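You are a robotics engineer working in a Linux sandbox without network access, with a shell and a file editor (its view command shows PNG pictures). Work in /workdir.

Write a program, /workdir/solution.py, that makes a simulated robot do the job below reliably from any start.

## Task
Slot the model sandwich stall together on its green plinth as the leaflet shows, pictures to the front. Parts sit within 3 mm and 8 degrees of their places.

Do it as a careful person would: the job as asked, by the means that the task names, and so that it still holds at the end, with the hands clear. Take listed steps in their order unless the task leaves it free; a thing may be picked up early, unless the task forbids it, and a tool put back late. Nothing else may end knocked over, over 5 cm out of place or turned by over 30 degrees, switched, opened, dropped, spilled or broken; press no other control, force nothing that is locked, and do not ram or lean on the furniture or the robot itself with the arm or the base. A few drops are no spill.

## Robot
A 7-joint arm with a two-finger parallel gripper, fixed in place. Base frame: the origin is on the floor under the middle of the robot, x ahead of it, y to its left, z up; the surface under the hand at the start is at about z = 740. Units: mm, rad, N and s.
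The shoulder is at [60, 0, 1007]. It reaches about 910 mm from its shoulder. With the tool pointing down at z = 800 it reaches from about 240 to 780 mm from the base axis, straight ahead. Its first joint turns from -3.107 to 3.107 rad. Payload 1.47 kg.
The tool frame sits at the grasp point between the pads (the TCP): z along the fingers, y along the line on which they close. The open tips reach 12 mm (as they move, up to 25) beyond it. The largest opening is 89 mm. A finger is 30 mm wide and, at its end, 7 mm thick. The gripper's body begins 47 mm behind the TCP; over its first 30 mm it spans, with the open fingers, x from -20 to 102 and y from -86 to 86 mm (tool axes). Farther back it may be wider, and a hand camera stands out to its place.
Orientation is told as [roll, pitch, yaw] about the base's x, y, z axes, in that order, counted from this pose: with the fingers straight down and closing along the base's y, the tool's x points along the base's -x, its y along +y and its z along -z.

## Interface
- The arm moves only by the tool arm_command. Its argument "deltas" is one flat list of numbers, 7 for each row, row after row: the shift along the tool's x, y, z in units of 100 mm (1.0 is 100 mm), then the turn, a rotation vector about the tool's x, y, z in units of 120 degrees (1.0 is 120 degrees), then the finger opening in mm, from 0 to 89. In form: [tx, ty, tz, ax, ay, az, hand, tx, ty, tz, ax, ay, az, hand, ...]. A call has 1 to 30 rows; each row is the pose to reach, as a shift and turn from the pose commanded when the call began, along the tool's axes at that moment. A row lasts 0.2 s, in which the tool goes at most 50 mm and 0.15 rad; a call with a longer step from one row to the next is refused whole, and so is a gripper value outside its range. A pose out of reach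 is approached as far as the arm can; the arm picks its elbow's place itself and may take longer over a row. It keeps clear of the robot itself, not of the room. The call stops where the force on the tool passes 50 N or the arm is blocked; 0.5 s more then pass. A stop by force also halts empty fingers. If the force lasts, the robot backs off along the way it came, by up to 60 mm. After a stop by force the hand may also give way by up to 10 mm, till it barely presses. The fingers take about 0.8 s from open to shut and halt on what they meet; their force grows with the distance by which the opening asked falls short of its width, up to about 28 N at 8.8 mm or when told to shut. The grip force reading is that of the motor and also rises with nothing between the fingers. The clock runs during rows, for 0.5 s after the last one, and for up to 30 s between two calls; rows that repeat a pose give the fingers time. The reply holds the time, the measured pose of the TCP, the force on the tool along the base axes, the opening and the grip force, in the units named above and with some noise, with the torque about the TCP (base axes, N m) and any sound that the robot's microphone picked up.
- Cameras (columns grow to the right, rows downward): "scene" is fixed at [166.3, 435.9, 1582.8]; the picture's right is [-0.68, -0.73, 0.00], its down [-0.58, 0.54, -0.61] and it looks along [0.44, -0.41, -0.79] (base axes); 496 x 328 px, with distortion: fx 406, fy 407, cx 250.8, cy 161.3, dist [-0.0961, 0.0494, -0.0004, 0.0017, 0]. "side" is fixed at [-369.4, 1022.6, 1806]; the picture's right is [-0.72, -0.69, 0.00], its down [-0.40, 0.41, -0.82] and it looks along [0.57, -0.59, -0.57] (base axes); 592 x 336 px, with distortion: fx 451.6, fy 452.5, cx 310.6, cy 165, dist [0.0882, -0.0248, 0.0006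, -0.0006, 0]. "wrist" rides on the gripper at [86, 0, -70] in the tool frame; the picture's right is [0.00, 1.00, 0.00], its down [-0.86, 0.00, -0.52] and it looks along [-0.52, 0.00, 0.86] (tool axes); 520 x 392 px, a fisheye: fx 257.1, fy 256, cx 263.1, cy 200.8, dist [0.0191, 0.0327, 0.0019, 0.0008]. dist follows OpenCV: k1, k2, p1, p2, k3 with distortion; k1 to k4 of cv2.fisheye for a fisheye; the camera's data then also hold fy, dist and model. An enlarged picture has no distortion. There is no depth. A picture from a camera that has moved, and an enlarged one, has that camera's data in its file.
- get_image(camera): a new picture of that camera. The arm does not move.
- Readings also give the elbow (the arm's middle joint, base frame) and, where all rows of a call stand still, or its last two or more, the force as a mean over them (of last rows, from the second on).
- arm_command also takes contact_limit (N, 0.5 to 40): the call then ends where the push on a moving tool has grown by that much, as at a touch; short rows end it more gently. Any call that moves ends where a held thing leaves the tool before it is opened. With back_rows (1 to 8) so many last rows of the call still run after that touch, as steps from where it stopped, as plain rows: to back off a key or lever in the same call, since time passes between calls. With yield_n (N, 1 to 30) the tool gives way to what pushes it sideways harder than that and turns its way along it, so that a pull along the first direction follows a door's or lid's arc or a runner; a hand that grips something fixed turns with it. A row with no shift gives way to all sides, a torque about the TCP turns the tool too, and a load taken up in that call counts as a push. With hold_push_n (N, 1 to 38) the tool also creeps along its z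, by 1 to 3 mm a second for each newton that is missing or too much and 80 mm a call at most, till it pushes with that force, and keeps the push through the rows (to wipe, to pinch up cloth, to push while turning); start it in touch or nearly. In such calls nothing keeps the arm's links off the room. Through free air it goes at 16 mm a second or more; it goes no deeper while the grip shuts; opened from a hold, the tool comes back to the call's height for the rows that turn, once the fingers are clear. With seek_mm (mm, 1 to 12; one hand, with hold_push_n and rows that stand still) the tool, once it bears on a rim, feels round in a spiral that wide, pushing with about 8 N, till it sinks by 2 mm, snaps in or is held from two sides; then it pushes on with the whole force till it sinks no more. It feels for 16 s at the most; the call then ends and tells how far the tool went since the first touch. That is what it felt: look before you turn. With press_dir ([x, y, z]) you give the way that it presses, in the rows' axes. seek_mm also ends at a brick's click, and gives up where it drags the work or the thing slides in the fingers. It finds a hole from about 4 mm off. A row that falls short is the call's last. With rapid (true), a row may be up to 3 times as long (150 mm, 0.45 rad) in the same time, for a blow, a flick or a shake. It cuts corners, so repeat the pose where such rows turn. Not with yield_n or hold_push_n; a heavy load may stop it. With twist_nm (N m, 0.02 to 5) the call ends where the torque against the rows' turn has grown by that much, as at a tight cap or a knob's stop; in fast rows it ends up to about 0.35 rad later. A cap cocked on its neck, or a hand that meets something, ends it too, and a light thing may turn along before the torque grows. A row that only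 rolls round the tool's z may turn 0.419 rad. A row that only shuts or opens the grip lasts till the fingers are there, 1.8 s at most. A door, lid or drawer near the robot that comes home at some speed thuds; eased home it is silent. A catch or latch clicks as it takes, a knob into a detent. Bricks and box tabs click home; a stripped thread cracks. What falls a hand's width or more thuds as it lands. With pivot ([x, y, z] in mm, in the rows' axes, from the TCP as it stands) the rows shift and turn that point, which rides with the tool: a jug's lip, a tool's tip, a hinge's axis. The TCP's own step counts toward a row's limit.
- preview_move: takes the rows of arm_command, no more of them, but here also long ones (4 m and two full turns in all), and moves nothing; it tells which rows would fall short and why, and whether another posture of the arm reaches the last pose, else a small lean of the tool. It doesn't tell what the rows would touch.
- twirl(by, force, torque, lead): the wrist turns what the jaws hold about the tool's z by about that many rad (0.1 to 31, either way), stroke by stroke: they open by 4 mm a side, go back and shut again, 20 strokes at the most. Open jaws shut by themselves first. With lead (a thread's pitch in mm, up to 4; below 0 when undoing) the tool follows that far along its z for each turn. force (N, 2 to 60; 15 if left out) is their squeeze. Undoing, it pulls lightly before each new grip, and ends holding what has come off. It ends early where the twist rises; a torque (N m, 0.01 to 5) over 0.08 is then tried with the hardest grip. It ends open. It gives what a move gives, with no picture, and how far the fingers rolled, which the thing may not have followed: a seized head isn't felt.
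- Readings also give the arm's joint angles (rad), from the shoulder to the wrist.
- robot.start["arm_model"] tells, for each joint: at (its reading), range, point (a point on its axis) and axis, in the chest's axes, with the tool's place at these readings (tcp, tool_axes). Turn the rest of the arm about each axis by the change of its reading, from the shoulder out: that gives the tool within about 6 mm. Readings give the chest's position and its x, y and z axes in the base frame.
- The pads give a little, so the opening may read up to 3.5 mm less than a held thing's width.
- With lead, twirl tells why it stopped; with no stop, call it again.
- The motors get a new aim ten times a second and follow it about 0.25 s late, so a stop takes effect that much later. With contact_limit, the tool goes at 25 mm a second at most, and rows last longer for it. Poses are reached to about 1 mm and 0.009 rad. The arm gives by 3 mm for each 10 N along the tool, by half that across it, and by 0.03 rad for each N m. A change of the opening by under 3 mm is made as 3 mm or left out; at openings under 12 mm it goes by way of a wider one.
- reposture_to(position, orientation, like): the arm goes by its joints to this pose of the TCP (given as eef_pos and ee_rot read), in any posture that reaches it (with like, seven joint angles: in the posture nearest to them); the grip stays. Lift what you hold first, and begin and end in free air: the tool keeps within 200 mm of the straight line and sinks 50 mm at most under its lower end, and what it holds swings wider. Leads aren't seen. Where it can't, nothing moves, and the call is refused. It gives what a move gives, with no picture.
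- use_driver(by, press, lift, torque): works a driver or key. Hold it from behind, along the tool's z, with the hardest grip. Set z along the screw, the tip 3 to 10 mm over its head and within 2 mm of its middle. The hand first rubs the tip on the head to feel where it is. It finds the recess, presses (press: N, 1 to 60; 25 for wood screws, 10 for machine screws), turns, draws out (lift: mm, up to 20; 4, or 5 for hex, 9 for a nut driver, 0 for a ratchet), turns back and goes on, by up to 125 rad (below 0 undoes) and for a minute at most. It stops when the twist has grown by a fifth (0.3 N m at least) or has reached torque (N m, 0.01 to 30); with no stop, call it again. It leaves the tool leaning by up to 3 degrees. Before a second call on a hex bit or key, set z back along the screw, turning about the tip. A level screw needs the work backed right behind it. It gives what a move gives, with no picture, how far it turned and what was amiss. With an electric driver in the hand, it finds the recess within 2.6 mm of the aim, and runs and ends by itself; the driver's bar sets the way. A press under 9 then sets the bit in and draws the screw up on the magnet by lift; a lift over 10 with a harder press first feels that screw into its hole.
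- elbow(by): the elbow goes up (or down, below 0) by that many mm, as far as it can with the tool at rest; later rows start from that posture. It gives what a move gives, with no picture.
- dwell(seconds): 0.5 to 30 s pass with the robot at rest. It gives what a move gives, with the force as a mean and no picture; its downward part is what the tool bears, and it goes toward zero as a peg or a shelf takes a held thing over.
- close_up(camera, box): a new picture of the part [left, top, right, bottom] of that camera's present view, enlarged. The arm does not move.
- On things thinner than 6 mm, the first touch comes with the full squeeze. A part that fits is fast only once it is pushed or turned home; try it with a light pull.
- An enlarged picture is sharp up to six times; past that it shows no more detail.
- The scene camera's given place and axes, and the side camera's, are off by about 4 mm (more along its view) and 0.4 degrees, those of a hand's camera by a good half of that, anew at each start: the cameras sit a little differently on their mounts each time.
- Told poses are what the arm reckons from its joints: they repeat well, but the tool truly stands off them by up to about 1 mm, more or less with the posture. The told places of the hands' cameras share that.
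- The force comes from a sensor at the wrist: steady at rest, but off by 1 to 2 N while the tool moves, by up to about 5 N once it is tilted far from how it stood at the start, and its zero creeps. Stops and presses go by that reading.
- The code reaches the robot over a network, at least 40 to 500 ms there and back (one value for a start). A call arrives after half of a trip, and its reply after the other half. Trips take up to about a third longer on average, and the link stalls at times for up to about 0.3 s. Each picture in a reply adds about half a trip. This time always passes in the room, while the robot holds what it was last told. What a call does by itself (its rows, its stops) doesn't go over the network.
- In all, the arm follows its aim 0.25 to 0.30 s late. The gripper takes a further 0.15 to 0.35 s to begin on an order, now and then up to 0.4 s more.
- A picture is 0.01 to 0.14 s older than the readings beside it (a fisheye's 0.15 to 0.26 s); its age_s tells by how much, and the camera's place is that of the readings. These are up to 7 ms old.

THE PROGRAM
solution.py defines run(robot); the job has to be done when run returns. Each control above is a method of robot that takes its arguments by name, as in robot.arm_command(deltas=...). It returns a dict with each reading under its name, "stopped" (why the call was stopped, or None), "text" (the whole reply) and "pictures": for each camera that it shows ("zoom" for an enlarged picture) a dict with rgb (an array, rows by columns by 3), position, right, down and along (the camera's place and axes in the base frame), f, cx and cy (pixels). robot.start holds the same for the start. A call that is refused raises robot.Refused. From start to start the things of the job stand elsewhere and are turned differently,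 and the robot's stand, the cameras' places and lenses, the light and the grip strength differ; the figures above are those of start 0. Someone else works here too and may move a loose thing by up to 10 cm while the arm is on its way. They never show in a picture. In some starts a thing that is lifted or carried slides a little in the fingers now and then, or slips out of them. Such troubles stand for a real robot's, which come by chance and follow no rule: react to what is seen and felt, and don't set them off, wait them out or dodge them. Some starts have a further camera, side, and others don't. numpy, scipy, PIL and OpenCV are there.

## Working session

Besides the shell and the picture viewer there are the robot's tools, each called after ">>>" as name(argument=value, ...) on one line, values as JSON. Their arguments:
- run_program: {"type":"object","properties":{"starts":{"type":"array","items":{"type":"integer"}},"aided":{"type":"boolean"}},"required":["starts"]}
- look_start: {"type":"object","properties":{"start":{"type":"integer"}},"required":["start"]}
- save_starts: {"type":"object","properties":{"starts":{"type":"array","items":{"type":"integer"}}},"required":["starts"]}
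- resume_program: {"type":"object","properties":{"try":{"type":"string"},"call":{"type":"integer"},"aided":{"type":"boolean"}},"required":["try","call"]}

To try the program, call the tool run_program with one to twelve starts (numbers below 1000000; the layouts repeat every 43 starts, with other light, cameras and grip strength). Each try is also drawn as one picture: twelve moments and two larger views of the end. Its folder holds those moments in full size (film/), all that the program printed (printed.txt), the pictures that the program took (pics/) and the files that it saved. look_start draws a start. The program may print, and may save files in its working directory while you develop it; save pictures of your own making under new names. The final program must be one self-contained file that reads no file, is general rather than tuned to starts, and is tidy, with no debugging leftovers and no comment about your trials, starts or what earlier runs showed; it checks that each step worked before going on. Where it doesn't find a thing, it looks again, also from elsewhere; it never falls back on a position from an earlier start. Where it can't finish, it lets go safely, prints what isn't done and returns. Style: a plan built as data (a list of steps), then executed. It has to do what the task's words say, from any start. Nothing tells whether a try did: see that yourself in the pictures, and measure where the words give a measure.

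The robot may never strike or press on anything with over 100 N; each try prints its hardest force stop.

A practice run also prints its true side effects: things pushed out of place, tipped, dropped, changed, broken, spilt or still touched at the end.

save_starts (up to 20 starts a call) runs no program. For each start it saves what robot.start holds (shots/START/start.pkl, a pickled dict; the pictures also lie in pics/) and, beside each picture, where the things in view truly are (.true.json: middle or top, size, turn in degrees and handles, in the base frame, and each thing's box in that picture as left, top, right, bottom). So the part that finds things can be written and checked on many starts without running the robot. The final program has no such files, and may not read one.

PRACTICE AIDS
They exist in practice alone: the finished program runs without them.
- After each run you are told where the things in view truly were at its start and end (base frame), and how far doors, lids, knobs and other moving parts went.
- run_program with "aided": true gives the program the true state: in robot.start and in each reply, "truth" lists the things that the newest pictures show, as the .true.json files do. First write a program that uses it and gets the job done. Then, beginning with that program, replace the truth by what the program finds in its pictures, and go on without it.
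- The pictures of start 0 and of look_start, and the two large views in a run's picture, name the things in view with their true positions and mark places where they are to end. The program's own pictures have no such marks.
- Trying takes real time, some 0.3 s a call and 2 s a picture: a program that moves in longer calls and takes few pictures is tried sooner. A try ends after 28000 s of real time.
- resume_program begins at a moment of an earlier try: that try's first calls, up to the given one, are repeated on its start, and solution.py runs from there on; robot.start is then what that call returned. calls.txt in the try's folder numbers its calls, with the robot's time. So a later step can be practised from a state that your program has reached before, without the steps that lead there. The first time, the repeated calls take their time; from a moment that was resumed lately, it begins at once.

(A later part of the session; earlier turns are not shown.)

```bash
cd /workdir && cat src/1_shapes.py src/2_kit.py
```

```text
"""Slots the model sandwich stall together on its plinth, in the leaflet's order.

Every thing has a model of edges and convex solids. The edges are fitted to enlarged
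pictures to tell where it is; the solids tell what hides it and where the hand has room.
Lengths are in mm and angles in degrees. Poses are 4 x 4 matrices.
"""
import collections
import contextlib
import functools
import itertools
from dataclasses import dataclass, field

import cv2
import numpy as np
from scipy.ndimage import gaussian_filter, gaussian_filter1d, maximum_filter
from scipy.spatial import ConvexHull
from scipy.spatial.transform import Rotation

norm = np.linalg.norm
UP = np.array([0.0, 0.0, 1.0])


class Trouble(Exception):
    """A step did not work as it should."""


class Hopeless(Trouble):
    """A trouble that another attempt would not mend."""


# ---------------------------------------------------------------- poses

def pose(shift=(0, 0, 0), turn=(0, 0, 0)):
    """The pose with this shift and this rotation vector."""
    result = np.eye(4)
    result[:3, :3] = cv2.Rodrigues(np.radians(np.asarray(turn, float)))[0]
    result[:3, 3] = shift
    return result


def at(x, y, z):
    return pose((x, y, z))


def rx(angle):
    return pose(turn=(angle, 0, 0))


def ry(angle):
    return pose(turn=(0, angle, 0))


def rz(angle):
    return pose(turn=(0, 0, angle))


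def about(point, turn):
    return pose(point) @ turn @ pose(-point)


def frame(origin, *axes):
    result = pose(origin)
    result[:3, :3] = Rotation.from_matrix(np.column_stack(axes)).as_matrix()
    return result


def inv(a):
    result = np.eye(4)
    result[:3, :3] = a[:3, :3].T
    result[:3, 3] = -a[:3, 3] @ a[:3, :3]
    return result


def apply(a, points):
    return np.asarray(points, float) @ a[:3, :3].T + a[:3, 3]


def turn_of(a):
    return Rotation.from_matrix(a[:3, :3]).as_rotvec(degrees=True)


def apart(a, b):
    """The distance and the angle between two poses."""
    return norm(a[:3, 3] - b[:3, 3]), norm(turn_of(inv(a) @ b))


def between(a, b, share):
    step = inv(a) @ b
    return a @ pose(step[:3, 3] * share, turn_of(step) * share)


def unit(v):
    return v / np.maximum(norm(v, axis=-1, keepdims=True), 1e-9)


def angle_between(u, v):
    return np.degrees(np.arccos(np.clip(unit(u) @ unit(v), -1, 1)))


def swing(u, v):
    """The least rotation that takes direction u to direction v."""
    return pose(turn=unit(np.cross(u, v)) * angle_between(u, v))


# ---------------------------------------------------------------- shapes

def along(a, b, spacing, least=2):
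    """Points spread evenly between a and b."""
    count = max(least, int(norm(b - a) / spacing))
    return a + np.outer((np.arange(count) + 0.5) / count, b - a)


class Shape:
    """Convex solids, each given by its corners, and the edges that show in pictures.

    An edge is (start, end, dark), where dark points to its darker side or is zero.
    A turned shape also has a profile of (radius, z), which gives its outline in each view.
    """

    def __init__(self, solids=(), edges=(), profile=()):
        self.solids = [np.array(corners, float) for corners in solids]
        self.edges, self.profile = list(edges), profile

    def __add__(self, other):
        return Shape(self.solids + other.solids, self.edges + other.edges, self.profile)

    def hulls(self):
        return [ConvexHull(corners) for corners in self.solids]

    def planes(self):
        """The faces of all solids, and the index at which each solid's faces begin."""
        faces = [np.unique(hull.equations.round(5), axis=0) for hull in self.hulls]
        return np.vstack(faces), np.cumsum([0] + [len(f) for f in faces[:-1]])

    def skin(self):
        """Points along the creases of the solids."""
        points = list(self.solids)
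        for hull in self.hulls:
            for i, k in itertools.product(range(len(hull.simplices)), range(3)):
                j = hull.neighbors[i, k]
                a, b = hull.points[np.delete(hull.simplices[i], k)]
                creased = hull.equations[i, :3] @ hull.equations[j, :3] < 0.999
                if i < j and creased and norm(b - a) > 6:
                    points.append(along(a, b, max(4.5, norm(b - a) / 14), 1))
        return np.vstack(points)

    def flesh(self):
        """Points spread through the solids."""
        corners = np.vstack(self.solids)
        points = np.random.default_rng(0).uniform(corners.min(0), corners.max(0), (3000, 3))
        return points[self.distance(points) < 0][:300].astype(np.float32)

    def centre(self):
        corners = np.vstack(self.solids)
        return (corners.min(0) + corners.max(0)) / 2

    def radius(self):
        return norm(np.vstack(self.solids) - self.centre, axis=1).max()

    def fixed_marks(self):
        return self.marks_of(self.edges)

    @staticmethod
    def marks_of(edges):
        """Rows of point, direction, dark side and edge length, spread along the edges."""
        rows = [np.zeros((0, 10))]
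        for a, b, dark in edges:
            points = along(a, b, 1.0)
            rest = np.r_[unit(b - a), dark, norm(b - a)]
            rows.append(np.c_[points, np.tile(rest, (len(points), 1))])
        return np.vstack(rows)

    def marks(self, eye):
        """The marks on the edges, with those on the outline as seen from the eye."""
        limbs = []
        for (r0, z0), (r1, z1) in zip(self.profile, self.profile[1:]):
            if abs(z1 - z0) < 2.5:
                continue
            reach = (r0 + (r1 - r0) * (eye[2] - z0) / (z1 - z0)) / max(norm(eye[:2]), 1e-6)
            for side in (-1, 1) if abs(reach) < 1 else ():
                w = np.arctan2(eye[1], eye[0]) + side * np.arccos(reach)
                out = np.array([np.cos(w), np.sin(w), 0])
                limbs.append(edge(r0 * out + z0 * UP, r1 * out + z1 * UP))
        return np.vstack([self.fixed_marks, self.marks_of(limbs)])

    def distance(self, points):
        """How far each point is outside the solids, or less near their corners."""
        planes, starts = self.planes
        heights = points @ planes[:, :3].T + planes[:, 3]
        return np.maximum.reduceat(heights, starts, axis=1).min(1)

    def entry(self, eye, points, grow=0.0):
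        """The share of the way from the eye to each point that is clear of the grown solids."""
        planes, starts = self.planes
        rays, shares = points - eye, np.ones(len(points))
        near = norm(np.cross(unit(rays), self.centre - eye), axis=1) < self.radius + 3
        height = planes[:, :3] @ eye + planes[:, 3] - grow
        slope = rays[near] @ planes[:, :3].T
        slope[slope == 0] = 1e-9
        crossing = -height / slope
        enter = np.maximum.reduceat(np.where(slope < 0, crossing, 0.05), starts, axis=1)
        leave = np.minimum.reduceat(np.where(slope > 0, crossing, 1.0), starts, axis=1)
        enter = np.maximum(enter, 0.05)
        shares[near] = np.where(enter < np.minimum(leave, 1.0), enter, 1.0).min(1)
        return shares


def edge(start, end, dark=(0, 0, 0)):
    return np.array([start, end, dark], float)


def loop(points, dark=False):
    """The edges round a flat polygon, whose inside may be dark."""
    points = np.array(points, float)
    return [edge(a, b, dark * unit(points.mean(0) - (a + b) / 2))
            for a, b in zip(points, np.roll(points, -1, 0)) if norm(b - a) > 0.5]


def corners(xs, ys, zs):
    return np.array(list(itertools.product(xs, ys, zs)), float)


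def oblong(x, y, z, length, width):
    return [(x + i * length / 2, y + j * width / 2, z)
            for i, j in ((-1, -1), (1, -1), (1, 1), (-1, 1))]


def circle(radius, z, sides):
    w = np.arange(sides) * 2 * np.pi / sides
    return np.c_[radius * np.cos(w), radius * np.sin(w), np.full(sides, z)]


def block(length, width, low, high, over=(0, 0), sharp=True):
    """A box; one with rounded corners shows no upright edges."""
    foot, top = (np.array(oblong(*over, z, length, width), float) for z in (low, high))
    uprights = [edge(a, b) for a, b in zip(foot, top)] if sharp else []
    return Shape([np.vstack([foot, top])], loop(foot) + loop(top) + uprights)


def slot(x, y, z, length, width, dark=True):
    return Shape(edges=loop(oblong(x, y, z, length, width), dark))


def plate(*pieces):
    """A 3 mm plate, from the (x, z) of its right half, in convex pieces from the bottom up."""
    half = [point for piece in pieces for point in piece]
    outline = half + [(-x, z) for x, z in reversed(half)]
    front, back = (np.array([(x, y, z) for x, z in outline]) for y in (-1.5, 1.5))
    solids = [np.vstack([corners((-x, x), (-1.5, 1.5), (z,)) for x, z in piece])
              for piece in pieces]
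    return Shape(solids, loop(front) + loop(back) + [edge(a, b) for a, b in zip(front, back)])


def foot_tab(length):
    return [(length / 2 - 2, -10), (length / 2, -8), (length / 2, 0)]


def top_tab(length, z):
    return [(length / 2, z), (length / 2, z + 4), (length / 2 - 2, z + 6)]


def turned(*pieces):
    """A round shape, from its (radius, z) in convex pieces from the bottom up."""
    profile = [point for piece in pieces for point in piece]
    solids = [np.vstack([circle(r, z, 12) for r, z in piece]) for piece in pieces]
    rings = [loop(circle(r, z, 24)) for r, z in dict.fromkeys(profile) if r > 3]
    return Shape(solids, itertools.chain(*rings), profile)


class Thing:
    """A shape at a pose, which is counted from its parent if it has one."""

    def __init__(self, name, shape=None, local=None, parent=None):
        self.name, self.shape, self.local, self.parent = name, shape, local, parent

    def pose_given(self, known):
        """Its pose if the things in known had the poses told there."""
        if self in known:
            return known[self]
        return self.local if self.parent is None else self.parent.pose_given(known) @ self.local

    @property
    def pose(self):
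        return self.pose_given({})

    @property
    def centre(self):
        return apply(self.pose, self.shape.centre)

    def rides_on(self, other):
        return self is other or (self.parent is not None and self.parent.rides_on(other))

    def put(self, where, parent=None):
        self.local = where if parent is None else inv(parent.pose) @ where
        self.parent = parent


# ---------------------------------------------------------------- the kit and the hand
# Seen from the front, a part's x goes right, its y back and its z up. Its origin is the
# middle of the face that it stands on; that of the plinth and the board is on top.

CROWN = [(7.5, 27), (16.5, 29.3), (22, 34.7), (24, 42), (22, 50), (14, 64), (8, 70)]
TRUNK = [(11, 0), (7.5, 27)]
SIDE_WALL = plate(foot_tab(26), [(21, 0), (21, 74)], top_tab(16, 74))

# The parts board has a holder for each part; that of a plate is a slot for its tab.
HOLDERS = {
    "plinth": (0, -45, 16), "back wall": (-200, 90, 0), "left wall": (-240, 5, 0),
    "right wall": (240, 90, 0), "dotted panel": (200, 5, 0), "counter": (75, 85, 10),
    "roof": (-52, 85, 16), "sign": (-200, -80, 0), "dark tree": (165, 90, 0),
    "pale tree": (-160, 5, -12), "table": (195, -80, 0), "parasol": (253, -80, -12),
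    "chalkboard": (145, -80, 0),
}
TABS = {"back wall": 56, "dotted panel": 42, "sign": 30, "left wall": 26, "right wall": 26,
        "pale tree": 22, "chalkboard": 18, "dark tree": 13}

SHAPES = {
    "board": sum((slot(*HOLDERS[name][:2], 0, tab + 0.5, 3.5) for name, tab in TABS.items()),
                 block(560, 260, -16, 0) + block(70, 32, 0, 16, HOLDERS["roof"][:2])
                 + block(60, 14, 0, 10, HOLDERS["counter"][:2])),
    "plinth": (block(210, 120, -16, 0) + slot(-40, 45, 0, 56.5, 3.5)
               + slot(-86.5, 21.5, 0, 3.5, 26.5) + slot(6.5, 21.5, 0, 3.5, 26.5)
               + slot(-40, -2, 0, 42.5, 3.5) + slot(66, 28, 0, 13.5, 3.5)
               + slot(58, -31, 0, 8.5, 8.5) + slot(-78, -42, 0, 18.5, 3.5)),
    "back wall": plate(foot_tab(56), [(48, 0), (48, 74)]),
    "left wall": SIDE_WALL,
    "right wall": SIDE_WALL,
    "dotted panel": plate(foot_tab(42), [(48, 0), (48, 32)], top_tab(36, 32)),
    "counter": block(86, 24, 0, 6, sharp=False) + slot(0, 0, 6, 36.5, 3.5, False),
    "roof": sum((slot(*spot, 4.2, 17.2, False) for spot in corners((-46.5, 46.5), (4,), (0, 3))),
                block(116, 56, 0, 3) + block(50, 13, 3, 13.5) + slot(0, 0, 13.5, 30.5, 3.5)
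                + Shape([corners((-58, 58), (-29.5, -28), (-9, 3))],
                        [edge((-58, -29.5, 3), (58, -29.5, 3))])),
    "sign": plate(foot_tab(30),
                  [(27, 0), (29.8, 1.2), (31, 4), (31, 28), (29.8, 30.8), (27, 32)]),
    "dark tree": plate(foot_tab(13), TRUNK, CROWN + [(3.4, 71.2), (1.75, 68.5), (1.75, 36)]),
    "pale tree": plate([(1.75, 36), (1.75, 0)] + TRUNK, CROWN + [(0, 72)]),
    "table": (turned([(2.5, -10), (4, -8.3), (4, 0)], [(11, 0), (11, 3), (7, 6)],
                     [(7, 6), (7, 19)], [(17, 19), (16.8, 26.7)])
              + Shape(edges=loop(circle(3.5, 27, 12)))),
    "parasol": turned([(0.5, 0), (2, 3.5), (2, 52)], [(23, 52), (23, 60), (2, 71)],
                      [(2, 71), (3, 73), (0.7, 77)]),
    "chalkboard": plate(foot_tab(18), [(14, 0), (14, 40)]),
}

# The things of one plain colour, as the logarithms of red and of blue over green.
TINTS = {"plinth": (-0.13, -0.5), "table": (0.05, -0.1), "parasol": (0.6, -1.4)}

# The plates that have a picture on one face only.
PLAIN_BACKED = ("back wall", "dotted panel", "sign", "chalkboard")

# How loose things come to rest on a level floor, as (tilt about x, after a turn about y).
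RESTS = {name: [(90, 0)] for name in TABS} | {
    "plinth": [(0, 0)], "counter": [(0, 0), (90, 0)], "roof": [(-9, 0), (180, 0)],
    "table": [(76, 0), (180, 0)], "parasol": [(51, 0), (67, 0), (144, 0)]}

# How a part may be let go on the bench for a new grip, and the rest into which it then tips.
FLAT = {(side * tilt, spin): (side * 90, spin)
        for tilt, spin in [(90, 0), (50, 0), (50, 90), (50, 180), (50, 270)] for side in (1, -1)}
STOPOVERS = dict.fromkeys(TABS, FLAT) | {
    "counter": dict.fromkeys([(0, 0), (40, 0), (-40, 0), (180, 0), (140, 0), (-140, 0), (0, 50), (0, -50)],
                             (0, 0)),
    "roof": dict.fromkeys([(-9, 0), (0, 72), (0, -72), (50, 0), (-50, 0)], (-9, 0)) | {(180, 0): (180, 0)},
    "table": {(0, -100): (0, -76)}, "parasol": {(0, -67): (0, -67)}}

# Where the pads may take a flat part by its edges: (x, z, angle from x to their line, width).
SIDE_EDGES = [(0, 62, 0, 42), (0, 37, 0, 42), (0, 12, 0, 42), (17.5, 37, 90, 74)]
TREE_EDGES = [(0, 41, 0, 48), (0, 12, 0, 19)]
EDGE_HOLDS = {
    "back wall": [(40, 37, 90, 74), (0, -4, 0, 56), (47, 37, 90, 74)],
    "left wall": SIDE_EDGES, "right wall": SIDE_EDGES,
    "dotted panel": [(38, 16, 90, 32), (0, 14, 90, 48)],
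    "counter": [(0, 0, 90, 24), (28, 0, 90, 24)],
    "roof": [(42, 0, 90, 57.5), (0, 0, 90, 57.5)],
    "sign": [(0, 24, 0, 62), (0, 10, 0, 62), (22, 16, 90, 32), (0, 11, 90, 42)],
    "dark tree": TREE_EDGES, "pale tree": TREE_EDGES,
    "chalkboard": [(0, 34, 0, 28), (0, 8, 0, 28), (0, 15, 90, 50)],
}

# For the flat parts that end level: the frame of their middle plane, and their thickness.
SLABS = {"counter": (at(0, 0, 3) @ rx(90), 6), "roof": (at(0, -0.75, 1.5) @ rx(90), 3)}

BENCH = 740.0


def surroundings(behind):
    """The bench, the leaflet that stands that far behind the board's middle, and the wall to its right."""
    return Shape([
        corners((-1500, 1500), (-1500, 1500), (-100, -16)),
        np.vstack([corners((-320, 320), (behind, 500), (-16,)),
                   corners((-320, 320), (behind + 130, 500), (262,))]),
        corners((620, 700), (-1500, 1500), (-16, 900)),
    ])


def tip_of(gap):
    """How far the fingertips reach beyond the TCP."""
    return np.interp(gap, (24, 36, 48, 62, 76, 89), (25, 24.7, 23.4, 20.9, 17.2, 12.4))


def prism(half_width, side, *outline):
    """The corners of a link of the gripper, from its (y, z) outline."""
    return [(x, side * y, z) for x in (-half_width, half_width) for y, z in outline]


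@functools.lru_cache(maxsize=None)
def hand_shape(gap):
    """The fingers, the gripper's body, its camera and the wrist, in the tool frame."""
    tip, inner = tip_of(gap), gap / 2
    outer, back, joint = inner + 6.5, inner + 13.3, (inner + 30.5, tip - 56.5)
    out, high = (np.interp(gap, (3, 36, 60, 89), sizes)
                 for sizes in ((55, 69, 78, 87), (-37.5, -45.5, -52, -62)))
    solids = []
    for side in (-1, 1):
        solids += [
            prism(15.5, side, (inner, tip - 40), (inner, tip - 2), (outer, tip - 2), (outer, tip - 40))
            + prism(13.5, side, (inner, tip), (outer, tip)),
            prism(8, side, (outer, tip - 42), (outer, tip - 9), (back, tip - 9), (back, tip - 42)),
            prism(14, side, (inner + 1, tip - 42), (inner + 17, tip - 44), (inner + 19, -50), (5, -50)),
            prism(8.5, side, (back + 1, tip - 41), joint, (back, tip - 60)),
            prism(6.5, side, joint, (out, high), (out, high - 6), (45, high - 22)),
        ]
    solids += [
        np.vstack([corners((-22, 29), (-53, 53), (-47,)), corners((-37, 37), (-53, 53), (-155,))]),
        corners((-57, -25), (-16, 16), (-80, -122)),
        prism(13, 1, (77, -76), (97, -65), (110, -88), (90, -100)) @ np.eye(3)[[1, 0, 2]],
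        prism(6, 1, (90, -85), (90, -100), (30, -115), (30, -130)) @ np.eye(3)[[1, 0, 2]],
        np.vstack([circle(42, -155, 8), circle(55, -290, 8)]),
    ]
    return Shape(solids)
```

```bash
cd /workdir && cat src/3_vision.py
```

```text
# ---------------------------------------------------------------- vision

def told_pose(picture):
    return frame(picture["position"], picture["right"], picture["down"], picture["along"])


def pixels(lens, points):
    """Where points, given in a camera's frame, show in its picture."""
    x, y, z = np.moveaxis(points, -1, 0)
    if lens.get("model") == "fisheye":
        r = np.hypot(x, y) + 1e-9
        w = np.arctan2(r, z)
        scale = w * np.polyval([*lens["dist"][::-1], 1], w * w) / r
    else:
        scale = 1 / np.maximum(z, 1.0)
        if lens.get("model") == "radial":
            k1, k2 = lens["dist"][:2]
            scale = scale * np.polyval([k2, k1, 1], np.minimum((x * x + y * y) * scale**2, 1))
    return np.stack([lens["f"] * scale * x + lens["cx"],
                     lens.get("fy", lens["f"]) * scale * y + lens["cy"]], -1)


class View:
    """A picture, its camera, and how the hand stood when it was taken."""

    def __init__(self, picture, camera, hand):
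        self.lens, self.camera = picture, camera
        self.hand, self.hand_shape, self.known = hand, hand.shape, {hand: hand.pose}
        self.rgb = np.ascontiguousarray(picture["rgb"], np.float32)
        self.size, self.alike = np.array(self.rgb.shape[1::-1]), None
        grain = self.rgb - cv2.GaussianBlur(self.rgb, (0, 0), 1.5)
        self.faint = 0.35 + 0.4 * np.median(abs(grain))

    def where(self, thing):
        return thing.pose_given(self.known)

    def shape_of(self, thing):
        return self.hand_shape if thing is self.hand else thing.shape

    @property
    def eye(self):
        return self.where(self.camera)[:3, 3]

    def project(self, points):
        return pixels(self.lens, apply(inv(self.where(self.camera)), points))

    def inside(self, spots, border):
        return ((spots > border) & (spots < self.size - 1 - border)).all(-1)

    def entry(self, thing, points, grow=0.0):
        back = inv(self.where(thing))
        return self.shape_of(thing).entry(apply(back, self.eye), apply(back, points), grow)

    def hidden(self, points, owner, things):
        """Which of a thing's points lie behind itself, or behind or next to another thing."""
        return np.any([self.entry(thing, points, -0.15 if thing is owner else 1.3) < 1
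                       for thing in things], axis=0)

    def logs(self):
        return np.log(cv2.GaussianBlur(self.rgb, (0, 0), 1.2) + 4)

    def sample(self, image, points):
        """The values of an image of this view's size where the points show."""
        spots = np.clip(np.rint(self.project(points)).astype(int), 0, self.size - 1)
        return image[spots[..., 1], spots[..., 0]]

    def marks(self, thing, things, most):
        """The visible marks of a thing: their points, directions and dark sides."""
        where = self.where(thing)
        marks = self.shape_of(thing).marks(apply(inv(where), self.eye))
        points = apply(where, marks[:, :3])
        ways, darks = marks[:, 3:6] @ where[:3, :3].T, marks[:, 6:9] @ where[:3, :3].T
        spots = self.project(points)
        stride = norm(self.project(points + ways) - spots, axis=1)
        keep = self.inside(spots, 4) & (stride * marks[:, 9] > 3.5)
        keep[keep] = ~self.hidden(points[keep], thing, things)
        weight = keep * stride * np.clip(15 / marks[:, 9], 1, 1 if thing.shape.profile else 4)
        count = np.floor(np.cumsum(weight) / max(5.0, weight.sum() / most))
        keep &= np.diff(count, prepend=0) > 0
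        return points[keep], ways[keep], darks[keep]

    def edges_across(self, points, ways, darks, span):
        """For each mark, the picture's edges within span pixels across it.

        Returns their offsets and strengths, and how the mark's own offset grows as it moves.
        """
        spots = self.project(points)
        tangent = unit(self.project(points + 0.1 * ways) - spots)
        normal = tangent[:, ::-1] * (1, -1)
        growth = np.stack([((self.project(points + 0.1 * axis) - spots) * normal).sum(1) / 0.1
                           for axis in np.eye(3)], 1)
        steps = np.arange(-span - 3, span + 3.1, 0.5)
        grid = (spots[:, None, None] + steps[:, None] * normal[:, None, None]
                + np.arange(-2, 3)[:, None, None] * 1.2 * tangent[:, None, None])
        flat = grid.reshape(len(spots), -1, 2).astype(np.float32)
        colours = cv2.remap(self.rgb, flat, None, cv2.INTER_LINEAR, None, cv2.BORDER_REPLICATE)
        profile = colours.reshape(*grid.shape[:3], 3).mean(1)
        slope = 2 * gaussian_filter1d(profile, 2.2, axis=1, order=1, mode="nearest")
        grey = slope.mean(2)
        steep = np.sqrt(grey**2 + 4 * slope.var(2))
        wrong_way = grey * (growth * darks).sum(1)[:, None] > 0
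        left, mid, right = steep[:, :-2], steep[:, 1:-1], steep[:, 2:]
        peak = (mid > left) & (mid >= right) & ~wrong_way[:, 1:-1] & (mid > self.faint)
        offsets = steps[1:-1] + 0.25 * (right - left) / np.maximum(2 * mid - left - right, 1e-6)
        strengths = peak * mid**2 / (mid**2 + (3 * self.faint)**2) * (1 + 0.1 * np.log1p(mid))
        best = np.argsort(-strengths, axis=1)[:, :max(3, int(span / 3))]
        return (np.take_along_axis(offsets, best, 1), np.take_along_axis(strengths, best, 1),
                growth)


def pivot_of(thing):
    return np.zeros(3) if thing.shape is None else thing.shape.centre


def gather(views, shown, free, things, span):
    """The edges near all visible marks, and how the marks move with the free things."""
    found = []
    for view, thing in itertools.product(views, shown):
        points, ways, darks = view.marks(thing, things, 400 // len(views) ** 0.5)
        if not len(points):
            continue
        growth = view.edges_across(points, ways, darks, 1)[2]
        columns = []
        for mover, spread in free.items():
            where = view.where(mover)
            sign = int(thing.rides_on(mover)) - int(view.camera.rides_on(mover))
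            lever = np.radians(np.cross(points - apply(where, pivot_of(mover)), growth))
            columns.append(sign * np.c_[growth @ where[:3, :3], lever @ where[:3, :3]] * spread)
        found.append((view, points, ways, darks, np.hstack(columns)))
    if not found:
        return None
    motion = np.vstack([f[4] for f in found])
    span = span or int(np.clip(2.7 * np.percentile(norm(motion, axis=1), 90), 6, 110))
    edges = [view.edges_across(points, ways, darks, span) for view, points, ways, darks, _ in found]
    return np.vstack([e[0] for e in edges]), np.vstack([e[1] for e in edges]), motion, span


def matches(offsets, strengths, shifts, blur):
    """For marks shifted so, the weight of the best edge for each, and that edge's offset."""
    weights = strengths / (1 + ((offsets - shifts[..., None]) / blur) ** 2) ** 2
    best = weights.argmax(-1)
    return weights.max(-1), offsets[np.arange(len(offsets)), best]


def quality_of(offsets, strengths, shifts):
    """How well marks shifted so lie on edges, from 0 to 1."""
    weights = matches(offsets, strengths, shifts, 1.8)[0]
    return float(np.mean(weights > 0.3) + np.mean(np.minimum(weights, 1))) / 2


def climb(offsets, strengths, motion, guesses, moved, blurs):
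    """Improves each guess, a move in units of the spreads; returns the best of them."""
    worth = min(1.0, 60 / len(motion))
    for blur in blurs:
        weights, goals = matches(offsets, strengths, guesses @ motion.T, blur)
        pull = (weights * 4 * worth / (blur**2 + 5))[..., None] * motion
        stiffness = pull.transpose(0, 2, 1) @ motion + np.eye(len(moved))
        guesses = np.linalg.solve(stiffness, ((goals[:, None] @ pull)[:, 0] - moved)[..., None])[..., 0]
    weights = matches(offsets, strengths, guesses @ motion.T, 2.0)[0]
    return guesses[np.argmax(worth * weights.sum(1) - 0.5 * ((guesses + moved) ** 2).sum(1))]


def likely_moves(offsets, strengths, motion, span):
    """The most promising of many random moves, and the blur that they are good to."""
    blur = max(2.0, span / 12)
    shifts = np.arange(-span, span + 1.0)
    table = matches(offsets, strengths, np.repeat(shifts[:, None], len(motion), 1), 1.5 * blur)[0]
    table[[0, -1]] = 0
    random = np.random.default_rng(0)
    guesses = random.normal(size=(4000, motion.shape[1])) * random.uniform(0.2, 1.3, (4000, 1))
    for scatter in (0.25, 0.1, 0.0):
        rows = np.clip(np.rint(guesses @ motion.T) + span, 0, 2 * span).astype(int)
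        score = (table[rows, np.arange(len(motion))].sum(1) * min(1.0, 60 / len(motion))
                 - 0.5 * (guesses**2).sum(1))
        best = guesses[np.argsort(-score)[:40]]
        if not scatter:
            return np.vstack([best[:20], np.zeros(motion.shape[1])]), blur
        guesses = np.repeat(best, 50, 0)
        guesses[1::2] += scatter * random.normal(size=guesses[1::2].shape)
        guesses = np.unique(guesses, axis=0)


def fit(views, shown, free, things):
    """Moves the free things till the edges of the shown ones match the pictures.

    free tells for each thing how far it may be off, along and about its own axes.
    Returns how well the visible marks then lie on edges, from 0 to 1.
    """
    moved = np.zeros(6 * len(free))
    for span in (None, 7, 4, 4):
        gathered = gather(views, shown, free, things, span)
        if gathered is None or len(gathered[0]) < 12:
            return 0.0
        offsets, strengths, motion, reach = gathered
        if span is None:
            guesses, blur = likely_moves(offsets, strengths, motion, reach)
            blurs = np.geomspace(1.5 * blur, 1.5, 8)
        else:
            guesses, blurs = np.zeros((1, len(moved))), np.geomspace(span / 2.5, 1.0, 5)
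        step = climb(offsets, strengths, motion, guesses, moved, blurs)
        moved += step
        for (thing, spread), part in zip(free.items(), step.reshape(-1, 6)):
            pivot, change = pivot_of(thing), part * spread
            thing.local = thing.local @ pose(pivot + change[:3], change[3:]) @ pose(-pivot)
    return quality_of(offsets, strengths, motion @ step) * min(1.0, len(offsets) / 30)


def edge_maps(view, slack):
    """For eight directions, how well an edge runs so within slack pixels of each place."""
    smooth = cv2.GaussianBlur(view.rgb, (0, 0), 0.9)
    dx, dy = (cv2.Sobel(smooth, cv2.CV_32F, *order) / 8 for order in ((1, 0), (0, 1)))
    tensor = ((dx + 1j * dy) ** 2).mean(2)
    strength = abs(tensor) / (abs(tensor) + (3 * view.faint) ** 2)
    maps = [strength * np.exp(3 * (np.cos(np.angle(-tensor) - k * np.pi / 4) - 1)) for k in range(8)]
    maps = [cv2.GaussianBlur(maximum_filter(m, 2 * slack + 1), (0, 0), 0.7 * slack) for m in maps]
    return np.array(maps) - 0.6 * cv2.GaussianBlur(np.mean(maps, 0), (0, 0), 3 * slack)


def tints(view):
    """The logarithms of red and of blue over green."""
    return view.logs[..., ::2] - view.logs[..., 1:2]


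def standing_out(view, size):
    """How much each pixel differs from what is round it, from 0 to 1."""
    ground = cv2.medianBlur(view.rgb.astype(np.uint8), min(255, int(2.2 * size) | 1))
    change = view.logs - np.log(ground + 4.0)
    change -= np.clip(change.mean(2, keepdims=True), -0.3, 0)
    return 1 - np.exp(-(change**2).sum(2) / 0.2**2)


def changes(view, things, earlier):
    """How much each pixel differs from what earlier views show of the same spot of the same thing.

    It is 0 to 1, or below 0 where none of them shows that spot.
    """
    lens, (rows, columns) = view.lens, np.mgrid[1:view.size[1]:3, 1:view.size[0]:3]
    rays = np.stack([columns - lens["cx"], rows - lens["cy"], np.full(rows.shape, lens["f"])], -1)
    ends = apply(view.where(view.camera), 900 * unit(rays.reshape(-1, 3)))
    shares = np.array([view.entry(thing, ends) for thing in things])
    points, owners = view.eye + (ends - view.eye) * shares.min(0)[:, None], shares.argmin(0)
    colours, least = view.logs[rows, columns].reshape(-1, 3), np.full(len(points), np.inf)
    for old in earlier:
        moves = np.array([old.where(thing) @ inv(view.where(thing)) for thing in things])[owners]
        there = (moves[:, :3, :3] @ points[..., None])[..., 0] + moves[:, :3, 3]
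        seen = old.inside(old.project(there), 1)
        seen[seen] = ~old.hidden(there[seen] + 4 * unit(old.eye - there[seen]), None, old.known)
        if seen.sum() > 500:
            change = colours[seen] - old.sample(old.logs, there[seen])
            change -= np.median(change, 0)
            shade = change.mean(1, keepdims=True)
            change += np.clip(0.2 * shade, -0.05, 0.1) - shade
            least[seen] = np.minimum(least[seen], norm(change, axis=1))
    result = np.where(np.isinf(least), -1, 1 - np.exp(-(least / 0.09) ** 2))
    sizes = np.array([thing.shape.radius for thing in things])[owners]
    result[sizes < 100] = 0.15 + 0.4 * np.maximum(result[sizes < 100], 0)
    result[(sizes > 1000) & (points[:, 2] > BENCH + 6)] = 0
    return cv2.resize(result.reshape(rows.shape), tuple(view.size), interpolation=cv2.INTER_NEAREST)


def likeness(view, thing, point, others, earlier):
    """How much each pixel is new to the picture, or else stands out, and has the thing's tint."""
    odd = standing_out(view, 2 * thing.shape.radius * view.lens["f"] / norm(point - view.eye))
    if earlier:
        changed = changes(view, others, earlier)
        odd = np.where(changed < 0, 0.3 + 0.4 * odd, changed)
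    if thing.name not in TINTS:
        return odd
    tint = np.array(TINTS[thing.name])
    return odd * np.exp(-((tints(view) - tint) ** 2).sum(2) / (0.35 + 0.3 * norm(tint)) ** 2)


def pattern(view, thing, others):
    """How strong a pattern the near face of a plate shows, and how squarely it is seen."""
    eye = apply(inv(thing.pose), view.eye)
    points = thing.shape.centre + corners(np.arange(-50, 50.1), (0,), np.arange(-50, 50.1))
    face = (thing.shape.distance(points) < 0).reshape(101, 101)
    points = apply(thing.pose, points + (0, 1.5 * np.sign(eye[1]), 0))
    seen = view.inside(view.project(points), 2) & ~view.hidden(points, thing, others)
    seen = ~maximum_filter(~(face & seen.reshape(101, 101)), 7)
    if seen.sum() < 100:
        return 0.0, 0.0
    logs = view.sample(view.logs, points).reshape(101, 101, 3)
    ground = gaussian_filter(logs * seen[..., None], (3, 3, 0))[seen]
    detail = logs[seen] - ground / gaussian_filter(seen * 1.0, 3)[seen, None]
    square = abs(unit(eye - thing.shape.centre)[1]) * seen.sum() / (~maximum_filter(~face, 7)).sum()
    return np.percentile(norm(detail, axis=1), 85), square


def search(view, shape, rests, places, gap, most):
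    """Scores and poses, that gap apart, for a shape in one of the rests at one of the places."""
    camera, alike = view.where(view.camera), view.alike
    places = places[view.inside(view.project(places), 3)]
    if not len(places):
        return []
    scale = view.lens["f"] / np.median(norm(places - view.eye, axis=1))
    maps = edge_maps(view, max(1, round(scale * max(1.5, shape.radius / 25))))

    def lookup(points):
        found = np.rint(pixels(view.lens, points)).astype(int)
        return np.clip(found, 0, view.size - 1).T[::-1]

    seen = apply(inv(camera), places).astype(np.float32)
    promise = cv2.blur(alike, (int(2 * scale * shape.radius) | 1,) * 2)[tuple(lookup(seen))]
    keep = promise > 0.1 * min(0.3, promise.max())
    places, seen = places[keep], seen[keep]
    cells = np.unique(np.floor(places[:, :2] / 120), axis=0, return_inverse=True)[1].ravel()
    found = []
    for cell, rest in itertools.product(np.unique(cells), rests):
        here = np.flatnonzero(cells == cell)
        middle, turn = places[here].mean(0), (rest[:3, :3].T @ camera[:3, :3]).astype(np.float32)
        origins = seen[here, None] + (rest[:3, 3] @ camera[:3, :3]).astype(np.float32)
        body = alike[tuple(lookup(origins + shape.flesh[:40] @ turn))].mean(0)
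        good = np.argsort(-body)[:400]
        eye = apply(inv(rest), view.eye - middle)
        marks = shape.marks(eye)
        marks = marks[::max(1, len(marks) // 160)]
        marks = marks[shape.entry(eye, marks[:, :3], -0.15) == 1]
        points = middle + apply(rest, marks[:, :3])
        ways = view.project(points + marks[:, 3:6] @ rest[:3, :3].T) - view.project(points)
        bins = np.rint(np.arctan2(ways[:, 1], ways[:, 0]) * 8 / np.pi).astype(int) % 8
        rows, columns = lookup(origins[good] + marks[:, :3].astype(np.float32) @ turn)
        score = np.average(maps[bins[:, None], rows, columns], 0, norm(ways, axis=1)) * body[good]
        found += [(score[k], pose(places[here[good[k]]]) @ rest) for k in np.argsort(-score)[:2]]
    return distinct(shape, found, gap, most)


def distinct(shape, found, gap, most):
    """The best of the scores and poses, each that gap from the better ones."""
    best = []
    for score, where in sorted(found, key=lambda item: -item[0]):
        if len(best) < most and all(mismatch(shape, where, other) > gap for _, other in best):
            best.append((score, where))
    return best


def carve(views, places, things):
    """For places in space, how much all views show a new thing there, and an edge of it."""
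    body, rim = np.ones((2, len(places)), np.float32)
    for view in views:
        scale = view.lens["f"] / norm(places.mean(0) - view.eye)
        edges = np.clip(edge_maps(view, max(1, round(0.8 * scale))).max(0), 0, 1)
        body *= view.sample(maximum_filter(view.alike, round(2 * scale)), places) ** (2 / len(views))
        rim *= view.sample(edges + 0.05, places) ** (1 / len(views))
    some = np.flatnonzero(body > 0.03)
    for thing in things:
        inside = thing.shape.distance(apply(inv(thing.pose), places[some])) < -1.5
        body[some[inside]] = 0
    return body, rim * np.sqrt(body)


def tumble(views, shape, point, height, things):
    """Scores and poses, in any attitude over the point, that fill what looks like the shape."""
    random, reach = np.random.default_rng(0), round(shape.radius / 2 + 17)
    steps, low = np.arange(2 * reach), point - (2 * reach, 2 * reach, 20)
    levels = np.arange(max(reach, height // 2 + 8) + 20)
    places = low + 2 * np.stack(np.meshgrid(steps, steps, levels, indexing="ij"), -1)
    fields = [field.reshape(places.shape[:3]) for field in carve(views, places.reshape(-1, 3), things)]
    marks = shape.fixed_marks[:, :3]
    probes = [(p - shape.centre).astype(np.float32)
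              for p in (shape.flesh[:40], marks[random.permutation(len(marks))[:80]])]

    def score(centres, turns, slack):
        turns, total = turns.as_matrix().astype(np.float32), 1.0
        for field, points in zip(fields, probes):
            field = np.pad(gaussian_filter(maximum_filter(field, 2 * slack + 1), 0.5 + slack / 2), 1)
            cells = ((centres - low + 3)[:, None].astype(np.float32) + points @ turns.transpose(0, 2, 1)) / 2
            cells = np.ravel_multi_index(cells.astype(int).T, field.shape, mode="clip")
            total = total * field.ravel()[cells].mean(0)
        return total

    weights = gaussian_filter(fields[1] ** 2, shape.radius / 8).ravel().astype(float) + 1e-12
    centres = places.reshape(-1, 3)[random.choice(len(weights), 60000, p=weights / weights.sum())]
    turns = Rotation.from_quat(random.normal(size=(60000, 4)))
    best = np.argsort(-score(centres, turns, 2))[:300]
    for scatter in np.geomspace(7, 0.7, 12):
        steps = (scatter * random.normal(size=(300, 30, 6)) * np.linspace(0, 1, 30)[:, None]).reshape(-1, 6)
        best = np.repeat(best, 30)
        centres = centres[best] + steps[:, :3]
        turns = Rotation.from_rotvec(steps[:, 3:] * 1.3 / shape.radius) * turns[best]
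        scores = score(centres, turns, int(scatter / 2.5))
        best = scores.reshape(300, 30).argmax(1) + 30 * np.arange(300)
    found = [(scores[k], pose(centres[k], turns[k].as_rotvec(degrees=True)) @ pose(-shape.centre))
             for k in best]
    return distinct(shape, found, 8, 10)


def mismatch(shape, a, b):
    """How far apart the ends of a shape are in two poses, whichever way it faces."""
    x = 0 if shape.profile else shape.radius
    points = shape.centre + corners((-x, x), (0,), (-shape.radius, shape.radius)) * 0.7
    return min(norm(apply(a, points) - apply(b @ rz(turn), points), axis=1).max() for turn in (0, 180))


def lying(shape, rests, step):
    """The shape in those rests, turned all round, on z = 0 with its centre over the origin."""
    result = []
    for tilt, spin in rests:
        turned_so = rx(tilt) @ ry(spin)
        x, y, _ = apply(turned_so, shape.centre)
        rest = at(-x, -y, -apply(turned_so, shape.skin)[:, 2].min()) @ turned_so
        alike = shape.profile and abs(rest[2, 2]) > 0.99
        result += [rz(turn) @ rest for turn in range(0, 1 if alike else 360, step)]
    return result


def grid(centre, reach, step):
    steps = np.arange(-reach, reach + 0.1, step)
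    return centre + corners(steps, steps, (0,))
```

```bash
cd /workdir && cat src/4_arm.py src/5_plan.py
```

```text
# ---------------------------------------------------------------- the arm

DOWN = ry(180)


class Chain:
    """The arm's joints, as its model tells them."""

    def __init__(self, start):
        model = start["arm_model"]
        chest = frame(start["chest position"], *start["chest axes"])
        self.zero = np.array(model["at"])
        self.points = apply(chest, model["point"])
        self.axes = unit(np.array(model["axis"]) @ chest[:3, :3].T)
        self.tool = chest @ frame(model["tcp"], *model["tool_axes"])
        self.low, self.high = (np.array(model["range"]) + (0.15, -0.15)).T
        self.low[3] = 0.6

    def forward(self, joints):
        """The tool's pose, and a point on each joint's axis with that axis."""
        where, points, axes = np.eye(4), [], []
        for point, axis, angle in zip(self.points, self.axes, np.degrees(joints - self.zero)):
            points.append(apply(where, point))
            axes.append(where[:3, :3] @ axis)
            joint = pose(turn=axis * angle)
            joint[:3, 3] = point - joint[:3, :3] @ point
            where = where @ joint
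        return where @ self.tool, np.array(points), np.array(axes)

    def solve(self, goal, like=None):
        """Joint angles for a tool pose, or None; like the given ones, or with the elbow up."""
        heading = np.arctan2(*(goal[1::-1, 3] - self.points[0, 1::-1]))
        level = swing(goal[:3, 2], -UP) @ goal
        roll = (heading - np.arctan2(level[1, 0], level[0, 0]) + np.pi) % (2 * np.pi) - np.pi
        joints = np.array([heading, 0.4, 0, 1.5, 0, 1.2, roll]) if like is None else like
        low, high = np.minimum(self.low, joints - 0.1), np.maximum(self.high, joints + 0.1)
        if like is None:
            low, high = self.low, self.high
        for _ in range(30):
            joints = np.clip(joints, low, high)
            tool, points, axes = self.forward(joints)
            miss = np.r_[goal[:3, 3] - tool[:3, 3], 300 * np.radians(turn_of(goal @ inv(tool)))]
            if norm(miss) < 0.2:
                return joints
            slopes = np.vstack([np.cross(axes, tool[:3, 3] - points).T, 300 * axes.T])
            slopes[:, 2] = 0
            step = np.linalg.solve(slopes.T @ slopes + 30 * np.eye(7), slopes.T @ miss)
            joints = joints + step * min(1.0, 0.5 / abs(step).max())
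        return None


class Arm:
    """Moves the hand, and keeps the thing that stands for it where the hand is."""

    def __init__(self, robot):
        self.robot, self.chain = robot, Chain(robot.start)
        self.hand = Thing("hand")
        self.base = Thing("base", turned([(100, -400), (100, 150)]), pose(self.chain.points[1]))
        self.trim = np.eye(4)
        self.read(robot.start)
        self.opening = min(89.0, self.gap)
        self.lenses = robot.start["pictures"]
        self.cameras = {name: Thing(name, local=told_pose(lens))
                        for name, lens in self.lenses.items()}
        self.mount = inv(self.chain.tool) @ self.cameras["wrist"].local
        self.cameras["wrist"] = Thing("wrist", local=self.mount, parent=self.hand)

    @property
    def pose(self):
        return self.hand.local

    def read(self, reply):
        self.told = pose(reply["eef_pos"])
        self.told[:3, :3] = Rotation.from_euler("xyz", reply["ee_rot"]).as_matrix() @ DOWN[:3, :3]
        self.hand.local = self.told @ self.trim
        self.gap = float(reply["finger_gap"])
        self.hand.shape = hand_shape(round(2 * self.gap) / 2)
        self.joints = np.array(reply["joint angles"], float)
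        self.force = np.array(reply["ft_force"], float)
        self.stopped = reply["stopped"]

    def call(self, control, **arguments):
        try:
            return getattr(self.robot, control)(**arguments)
        except self.robot.Refused as refusal:
            raise Trouble(f"the robot refused a call ({refusal})") from refusal

    def follow(self, path, rest=2, **options):
        """Runs through the poses and rests at the last; tells whether it got there."""
        path = list(path) + [path[-1]] * rest
        while path:
            back, deltas = inv(self.pose), []
            while path and len(deltas) < 7 * 30 and norm(turn_of(back @ path[0])) < 165:
                goal = path.pop(0)
                step = back @ goal
                deltas += [*step[:3, 3] / 100, *turn_of(step) / 120, self.opening]
            self.read(self.call("arm_command", deltas=[float(d) for d in deltas], **options))
            if self.stopped or max(np.divide(apart(self.pose, goal), (15, 4))) > 1:
                return False
        return True

    def line(self, goal, step=12.0, **options):
        """Goes straight to a pose, by that many mm a row."""
        distance, angle = apart(self.pose, goal)
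        count = int(np.ceil(max(distance / step, angle / 5, 1)))
        return self.follow([between(self.pose, goal, (k + 1) / count) for k in range(count)],
                           **options)

    def shift(self, by, **options):
        return self.line(pose(by) @ self.pose, **options)

    def raise_elbow(self):
        """Brings the elbow back on top if it has drifted to one side."""
        shoulder, elbow, wrist = self.chain.forward(self.joints)[1][1::2]
        if abs((elbow - shoulder) @ unit(np.cross(UP, wrist - shoulder))) > 70:
            self.read(self.call("elbow", by=200))

    def fingers(self, opening):
        self.opening = float(np.clip(opening, 0, 89))
        self.follow([self.pose], rest=3)

    def look(self, points, camera="wrist"):
        """An enlarged picture that takes in the points."""
        lens = self.lenses[camera]
        spots = pixels(lens, apply(inv(self.cameras[camera].pose), points))
        size = np.array(lens["rgb"].shape[1::-1])
        low, high = np.clip(spots.min(0), 0, size), np.clip(spots.max(0), 0, size)
        half = np.minimum(max(*(high - low) / 2, size[0] / 12), size / 2)
        middle = np.clip((low + high) / 2, half, size - half)
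        box = [int(round(v)) for v in (*(middle - half), *(middle + half))]
        picture = self.call("close_up", camera=camera, box=box)["pictures"]["zoom"]
        if camera == "wrist":
            self.hand.local = told_pose(picture) @ inv(self.mount)
            self.trim = inv(self.told) @ self.hand.local
        return View(picture, self.cameras[camera], self.hand)


class Room:
    """Tells how much room the hand and its load have among things that stand still."""

    def __init__(self, things):
        self.obstacles = [(thing.shape, thing.pose) for thing in things]

    def around(self, shape, where, enough):
        least = enough
        for other, place in self.obstacles:
            there = inv(place) @ where
            if shape.distance(apply(inv(there), [other.centre]))[0] - other.radius < least:
                least = min(least, other.distance(apply(there, shape.skin)).min(),
                            shape.distance(apply(inv(there), other.skin)).min())
                if least < -1:
                    break
        return least

    def left(self, where, gap, load=None, enough=40.0):
        """The least distance to a thing, with the hand at this pose and opening."""
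        least = self.around(hand_shape(round(gap)), where, enough)
        if load is not None and least > -1:
            least = self.around(load.shape, pose(-6 * UP) @ where @ load.local, least)
        return least


def ladder(chain, where, like):
    """Heights and joint angles on the way up from a pose, with the wrist drawn in as far as reach needs."""
    inward, draw, rungs = -unit(where[:3, 3] * (1, 1, 0)), 0, []
    spare = max(0.0, 20 + np.degrees(np.arcsin(where[:3, 2] @ inward)))
    for rise in (15, 30, 55, 80, 110, 150, 200, 260):
        for draw in range(draw, 200 + int(5 * spare), 10):
            lean = min(draw / 5, spare)
            goal = pose(turn=np.cross(UP, inward) * lean) @ where
            goal[:3, 3] = where[:3, 3] + UP * rise + inward * (draw - 5 * lean)
            joints = chain.solve(goal, like)
            if joints is not None:
                rungs.append((where[2, 3] + rise, joints))
                break
    return rungs


def rows_through(chain, stops, room, gap, load, margin):
    """Rows along straight lines in joint space, shorter near things, or None if too near."""
    ends = [chain.forward(joints)[0] for joints in (stops[0], stops[-1])]
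    tight = [min(4.0, room.left(end, gap, load)) - 1.0 for end in ends]
    rows = [ends[0]]
    for a, b in zip(stops, stops[1:]):
        share = 0.0
        pace = max(np.multiply(apart(chain.forward(a)[0], chain.forward(b)[0]), (1.2, 6)).max(),
                   300 * abs(b - a).max(), 1e-6)
        free = room.left(rows[-1], gap, load)
        while share < 1:
            share = min(1.0, share + np.clip(1.1 * free, 7, 40) / pace)
            rows.append(chain.forward(a + share * (b - a))[0])
            free = room.left(rows[-1], gap, load)
            near = (t + margin / 70 * apart(rows[-1], end)[0] for t, end in zip(tight, ends))
            if free < min(margin, *near):
                return None
    return rows[1:]


def route(arm, goal, room, gap, load):
    """Rows that take the hand to the goal over whatever is in the way, or None."""
    joints = arm.chain.solve(goal)
    if joints is None:
        return None
    up, down = ladder(arm.chain, arm.pose, arm.joints), ladder(arm.chain, goal, joints)[::-1]
    heights = [0] + sorted(height for height, _ in up + down)
    for margin, top in itertools.product((16, 7, 2.5, 0.5), heights):
        stops = [arm.joints, *(rung for height, rung in up + down if height <= top), joints]
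        rows = rows_through(arm.chain, stops, room, gap, load, margin)
        if rows:
            return evened([arm.pose, *rows[:-1], goal])
    return None


def evened(path):
    """The path after its first pose, with no step too long for a row."""
    rows = []
    for a, b in zip(path, path[1:]):
        count = int(np.ceil(max(*np.divide(apart(a, b), (45, 8)), 1)))
        rows += [between(a, b, (k + 1) / count) for k in range(count)]
    return rows


# ---------------------------------------------------------------- the plan

@dataclass(eq=False)
class Step:
    """One picture of the leaflet."""
    part: str
    onto: tuple         # the things that take it
    place: tuple        # where it ends, in the plinth's frame
    turns: tuple        # the ways it may face
    depth: float        # how far it slides in
    aside: tuple        # where it waits for a look at both halves of the joint
    holds: tuple        # where the pads may take it: (x, z, width), the best first
    play: tuple = (0.8, 0.3)    # how far off along its x and y it still goes in
    bevel: tuple = (1.5, 0)     # how much farther off it is caught by a bevel
    home: tuple = (-3.0, 1.8)   # between which heights over its place it is in
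    rest: np.ndarray = field(default_factory=pose)      # its pose there, if not upright


ANY = tuple(range(0, 360, 15))
PLAN = [
    Step("back wall", ("plinth",), (-40, 45, 0), (0,), 10, (0, -9),
         ((0, 60, 3), (15, 60, 3), (-15, 60, 3))),
    Step("left wall", ("plinth",), (-86.5, 21.5, 0), (-90, 90), 10, (-13, -4), ((0, 63, 3),)),
    Step("right wall", ("plinth",), (6.5, 21.5, 0), (90, -90), 10, (13, -4), ((0, 63, 3),)),
    Step("dotted panel", ("plinth",), (-40, -2, 0), (0,), 10, (0, -10),
         ((0, 24, 3), (0, 28, 3), (0, 32, 3))),
    Step("counter", ("dotted panel",), (-40, -2, 32), (0,), 6, (0, -24), ((0, 5, 24),)),
    Step("roof", ("left wall", "right wall"), (-40, 17.5, 74), (0,), 6, (0, -45),
         ((0, 13, 13), (0, 14.3, 13)), (0.6, 1.1), (0, 1.5)),
    Step("sign", ("roof",), (-40, 17.5, 87.5), (0,), 10, (0, -10), ((0, 20, 3),)),
    Step("dark tree", ("plinth",), (66, 28, 0), (0,), 10, (0, -9), ((0, 44, 3), (0, 52, 3))),
    Step("pale tree", ("dark tree",), (66, 28, 0), (90, -90), 72, (0, -14),
         ((20.5, 50, 3), (-20.5, 50, 3)), (0.5, 0.8), (0, 1)),
    Step("table", ("plinth",), (58, -31, 0), ANY, 10, (0, -26),
         ((0, 23, 34), (0, 1.5, 22)), (0.8, 0.8), (1, 1)),
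    Step("parasol", ("table",), (58, -31, 7), ANY, 20, (0, -12), ((0, 56, 46),),
         (1.5, 1.5), (1.5, 1.5)),
    Step("chalkboard", ("plinth",), (-78, -42, 0), (0,), 10, (0, -9),
         ((0, 30, 3), (-4, 39, 3))),
]
STEPS = {step.part: step for step in PLAN}

# The height on each thing at which it takes another part.
MOUTHS = {"dotted panel": 38, "left wall": 80, "right wall": 80, "roof": 13.5, "dark tree": 50, "table": 27}

# The slots in which a plate may be stood for a new grip: (thing, place, way it runs, length).
SLOTS = ([("board", (*HOLDERS[name][:2], 0), 0, tab + 0.5) for name, tab in TABS.items()]
         + [("plinth", step.place, step.turns[0], TABS[step.part] + 0.5)
            for step in PLAN if step.onto == ("plinth",) and step.part in TABS])


def parkings(name):
    """Steps that stand a plate in a slot: upright, on its side or on a corner, with what that costs."""
    for spin, cost in {0: 0, 90: 20, -90: 20, 78: 30, -78: 30, 102: 30, -102: 30}.items():
        x, _, z = apply(ry(spin), SHAPES[name].fixed_marks[:, :3]).T
        sunk = x[z < z.min() + 9.5]
        rest = at(-(sunk.min() + sunk.max()) / 2, 0, -10 - z.min()) @ ry(spin)
        for base, place, turn, length in SLOTS if name in TABS else ():
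            spare = length - np.ptp(sunk)
            if spare > 0:
                yield cost, Step(name, (base,), place, (turn, turn + 180), 10, (0, -9), (),
                                 (0.6 + spare / 2, 0.3), home=(-9, 4), rest=rest)
```

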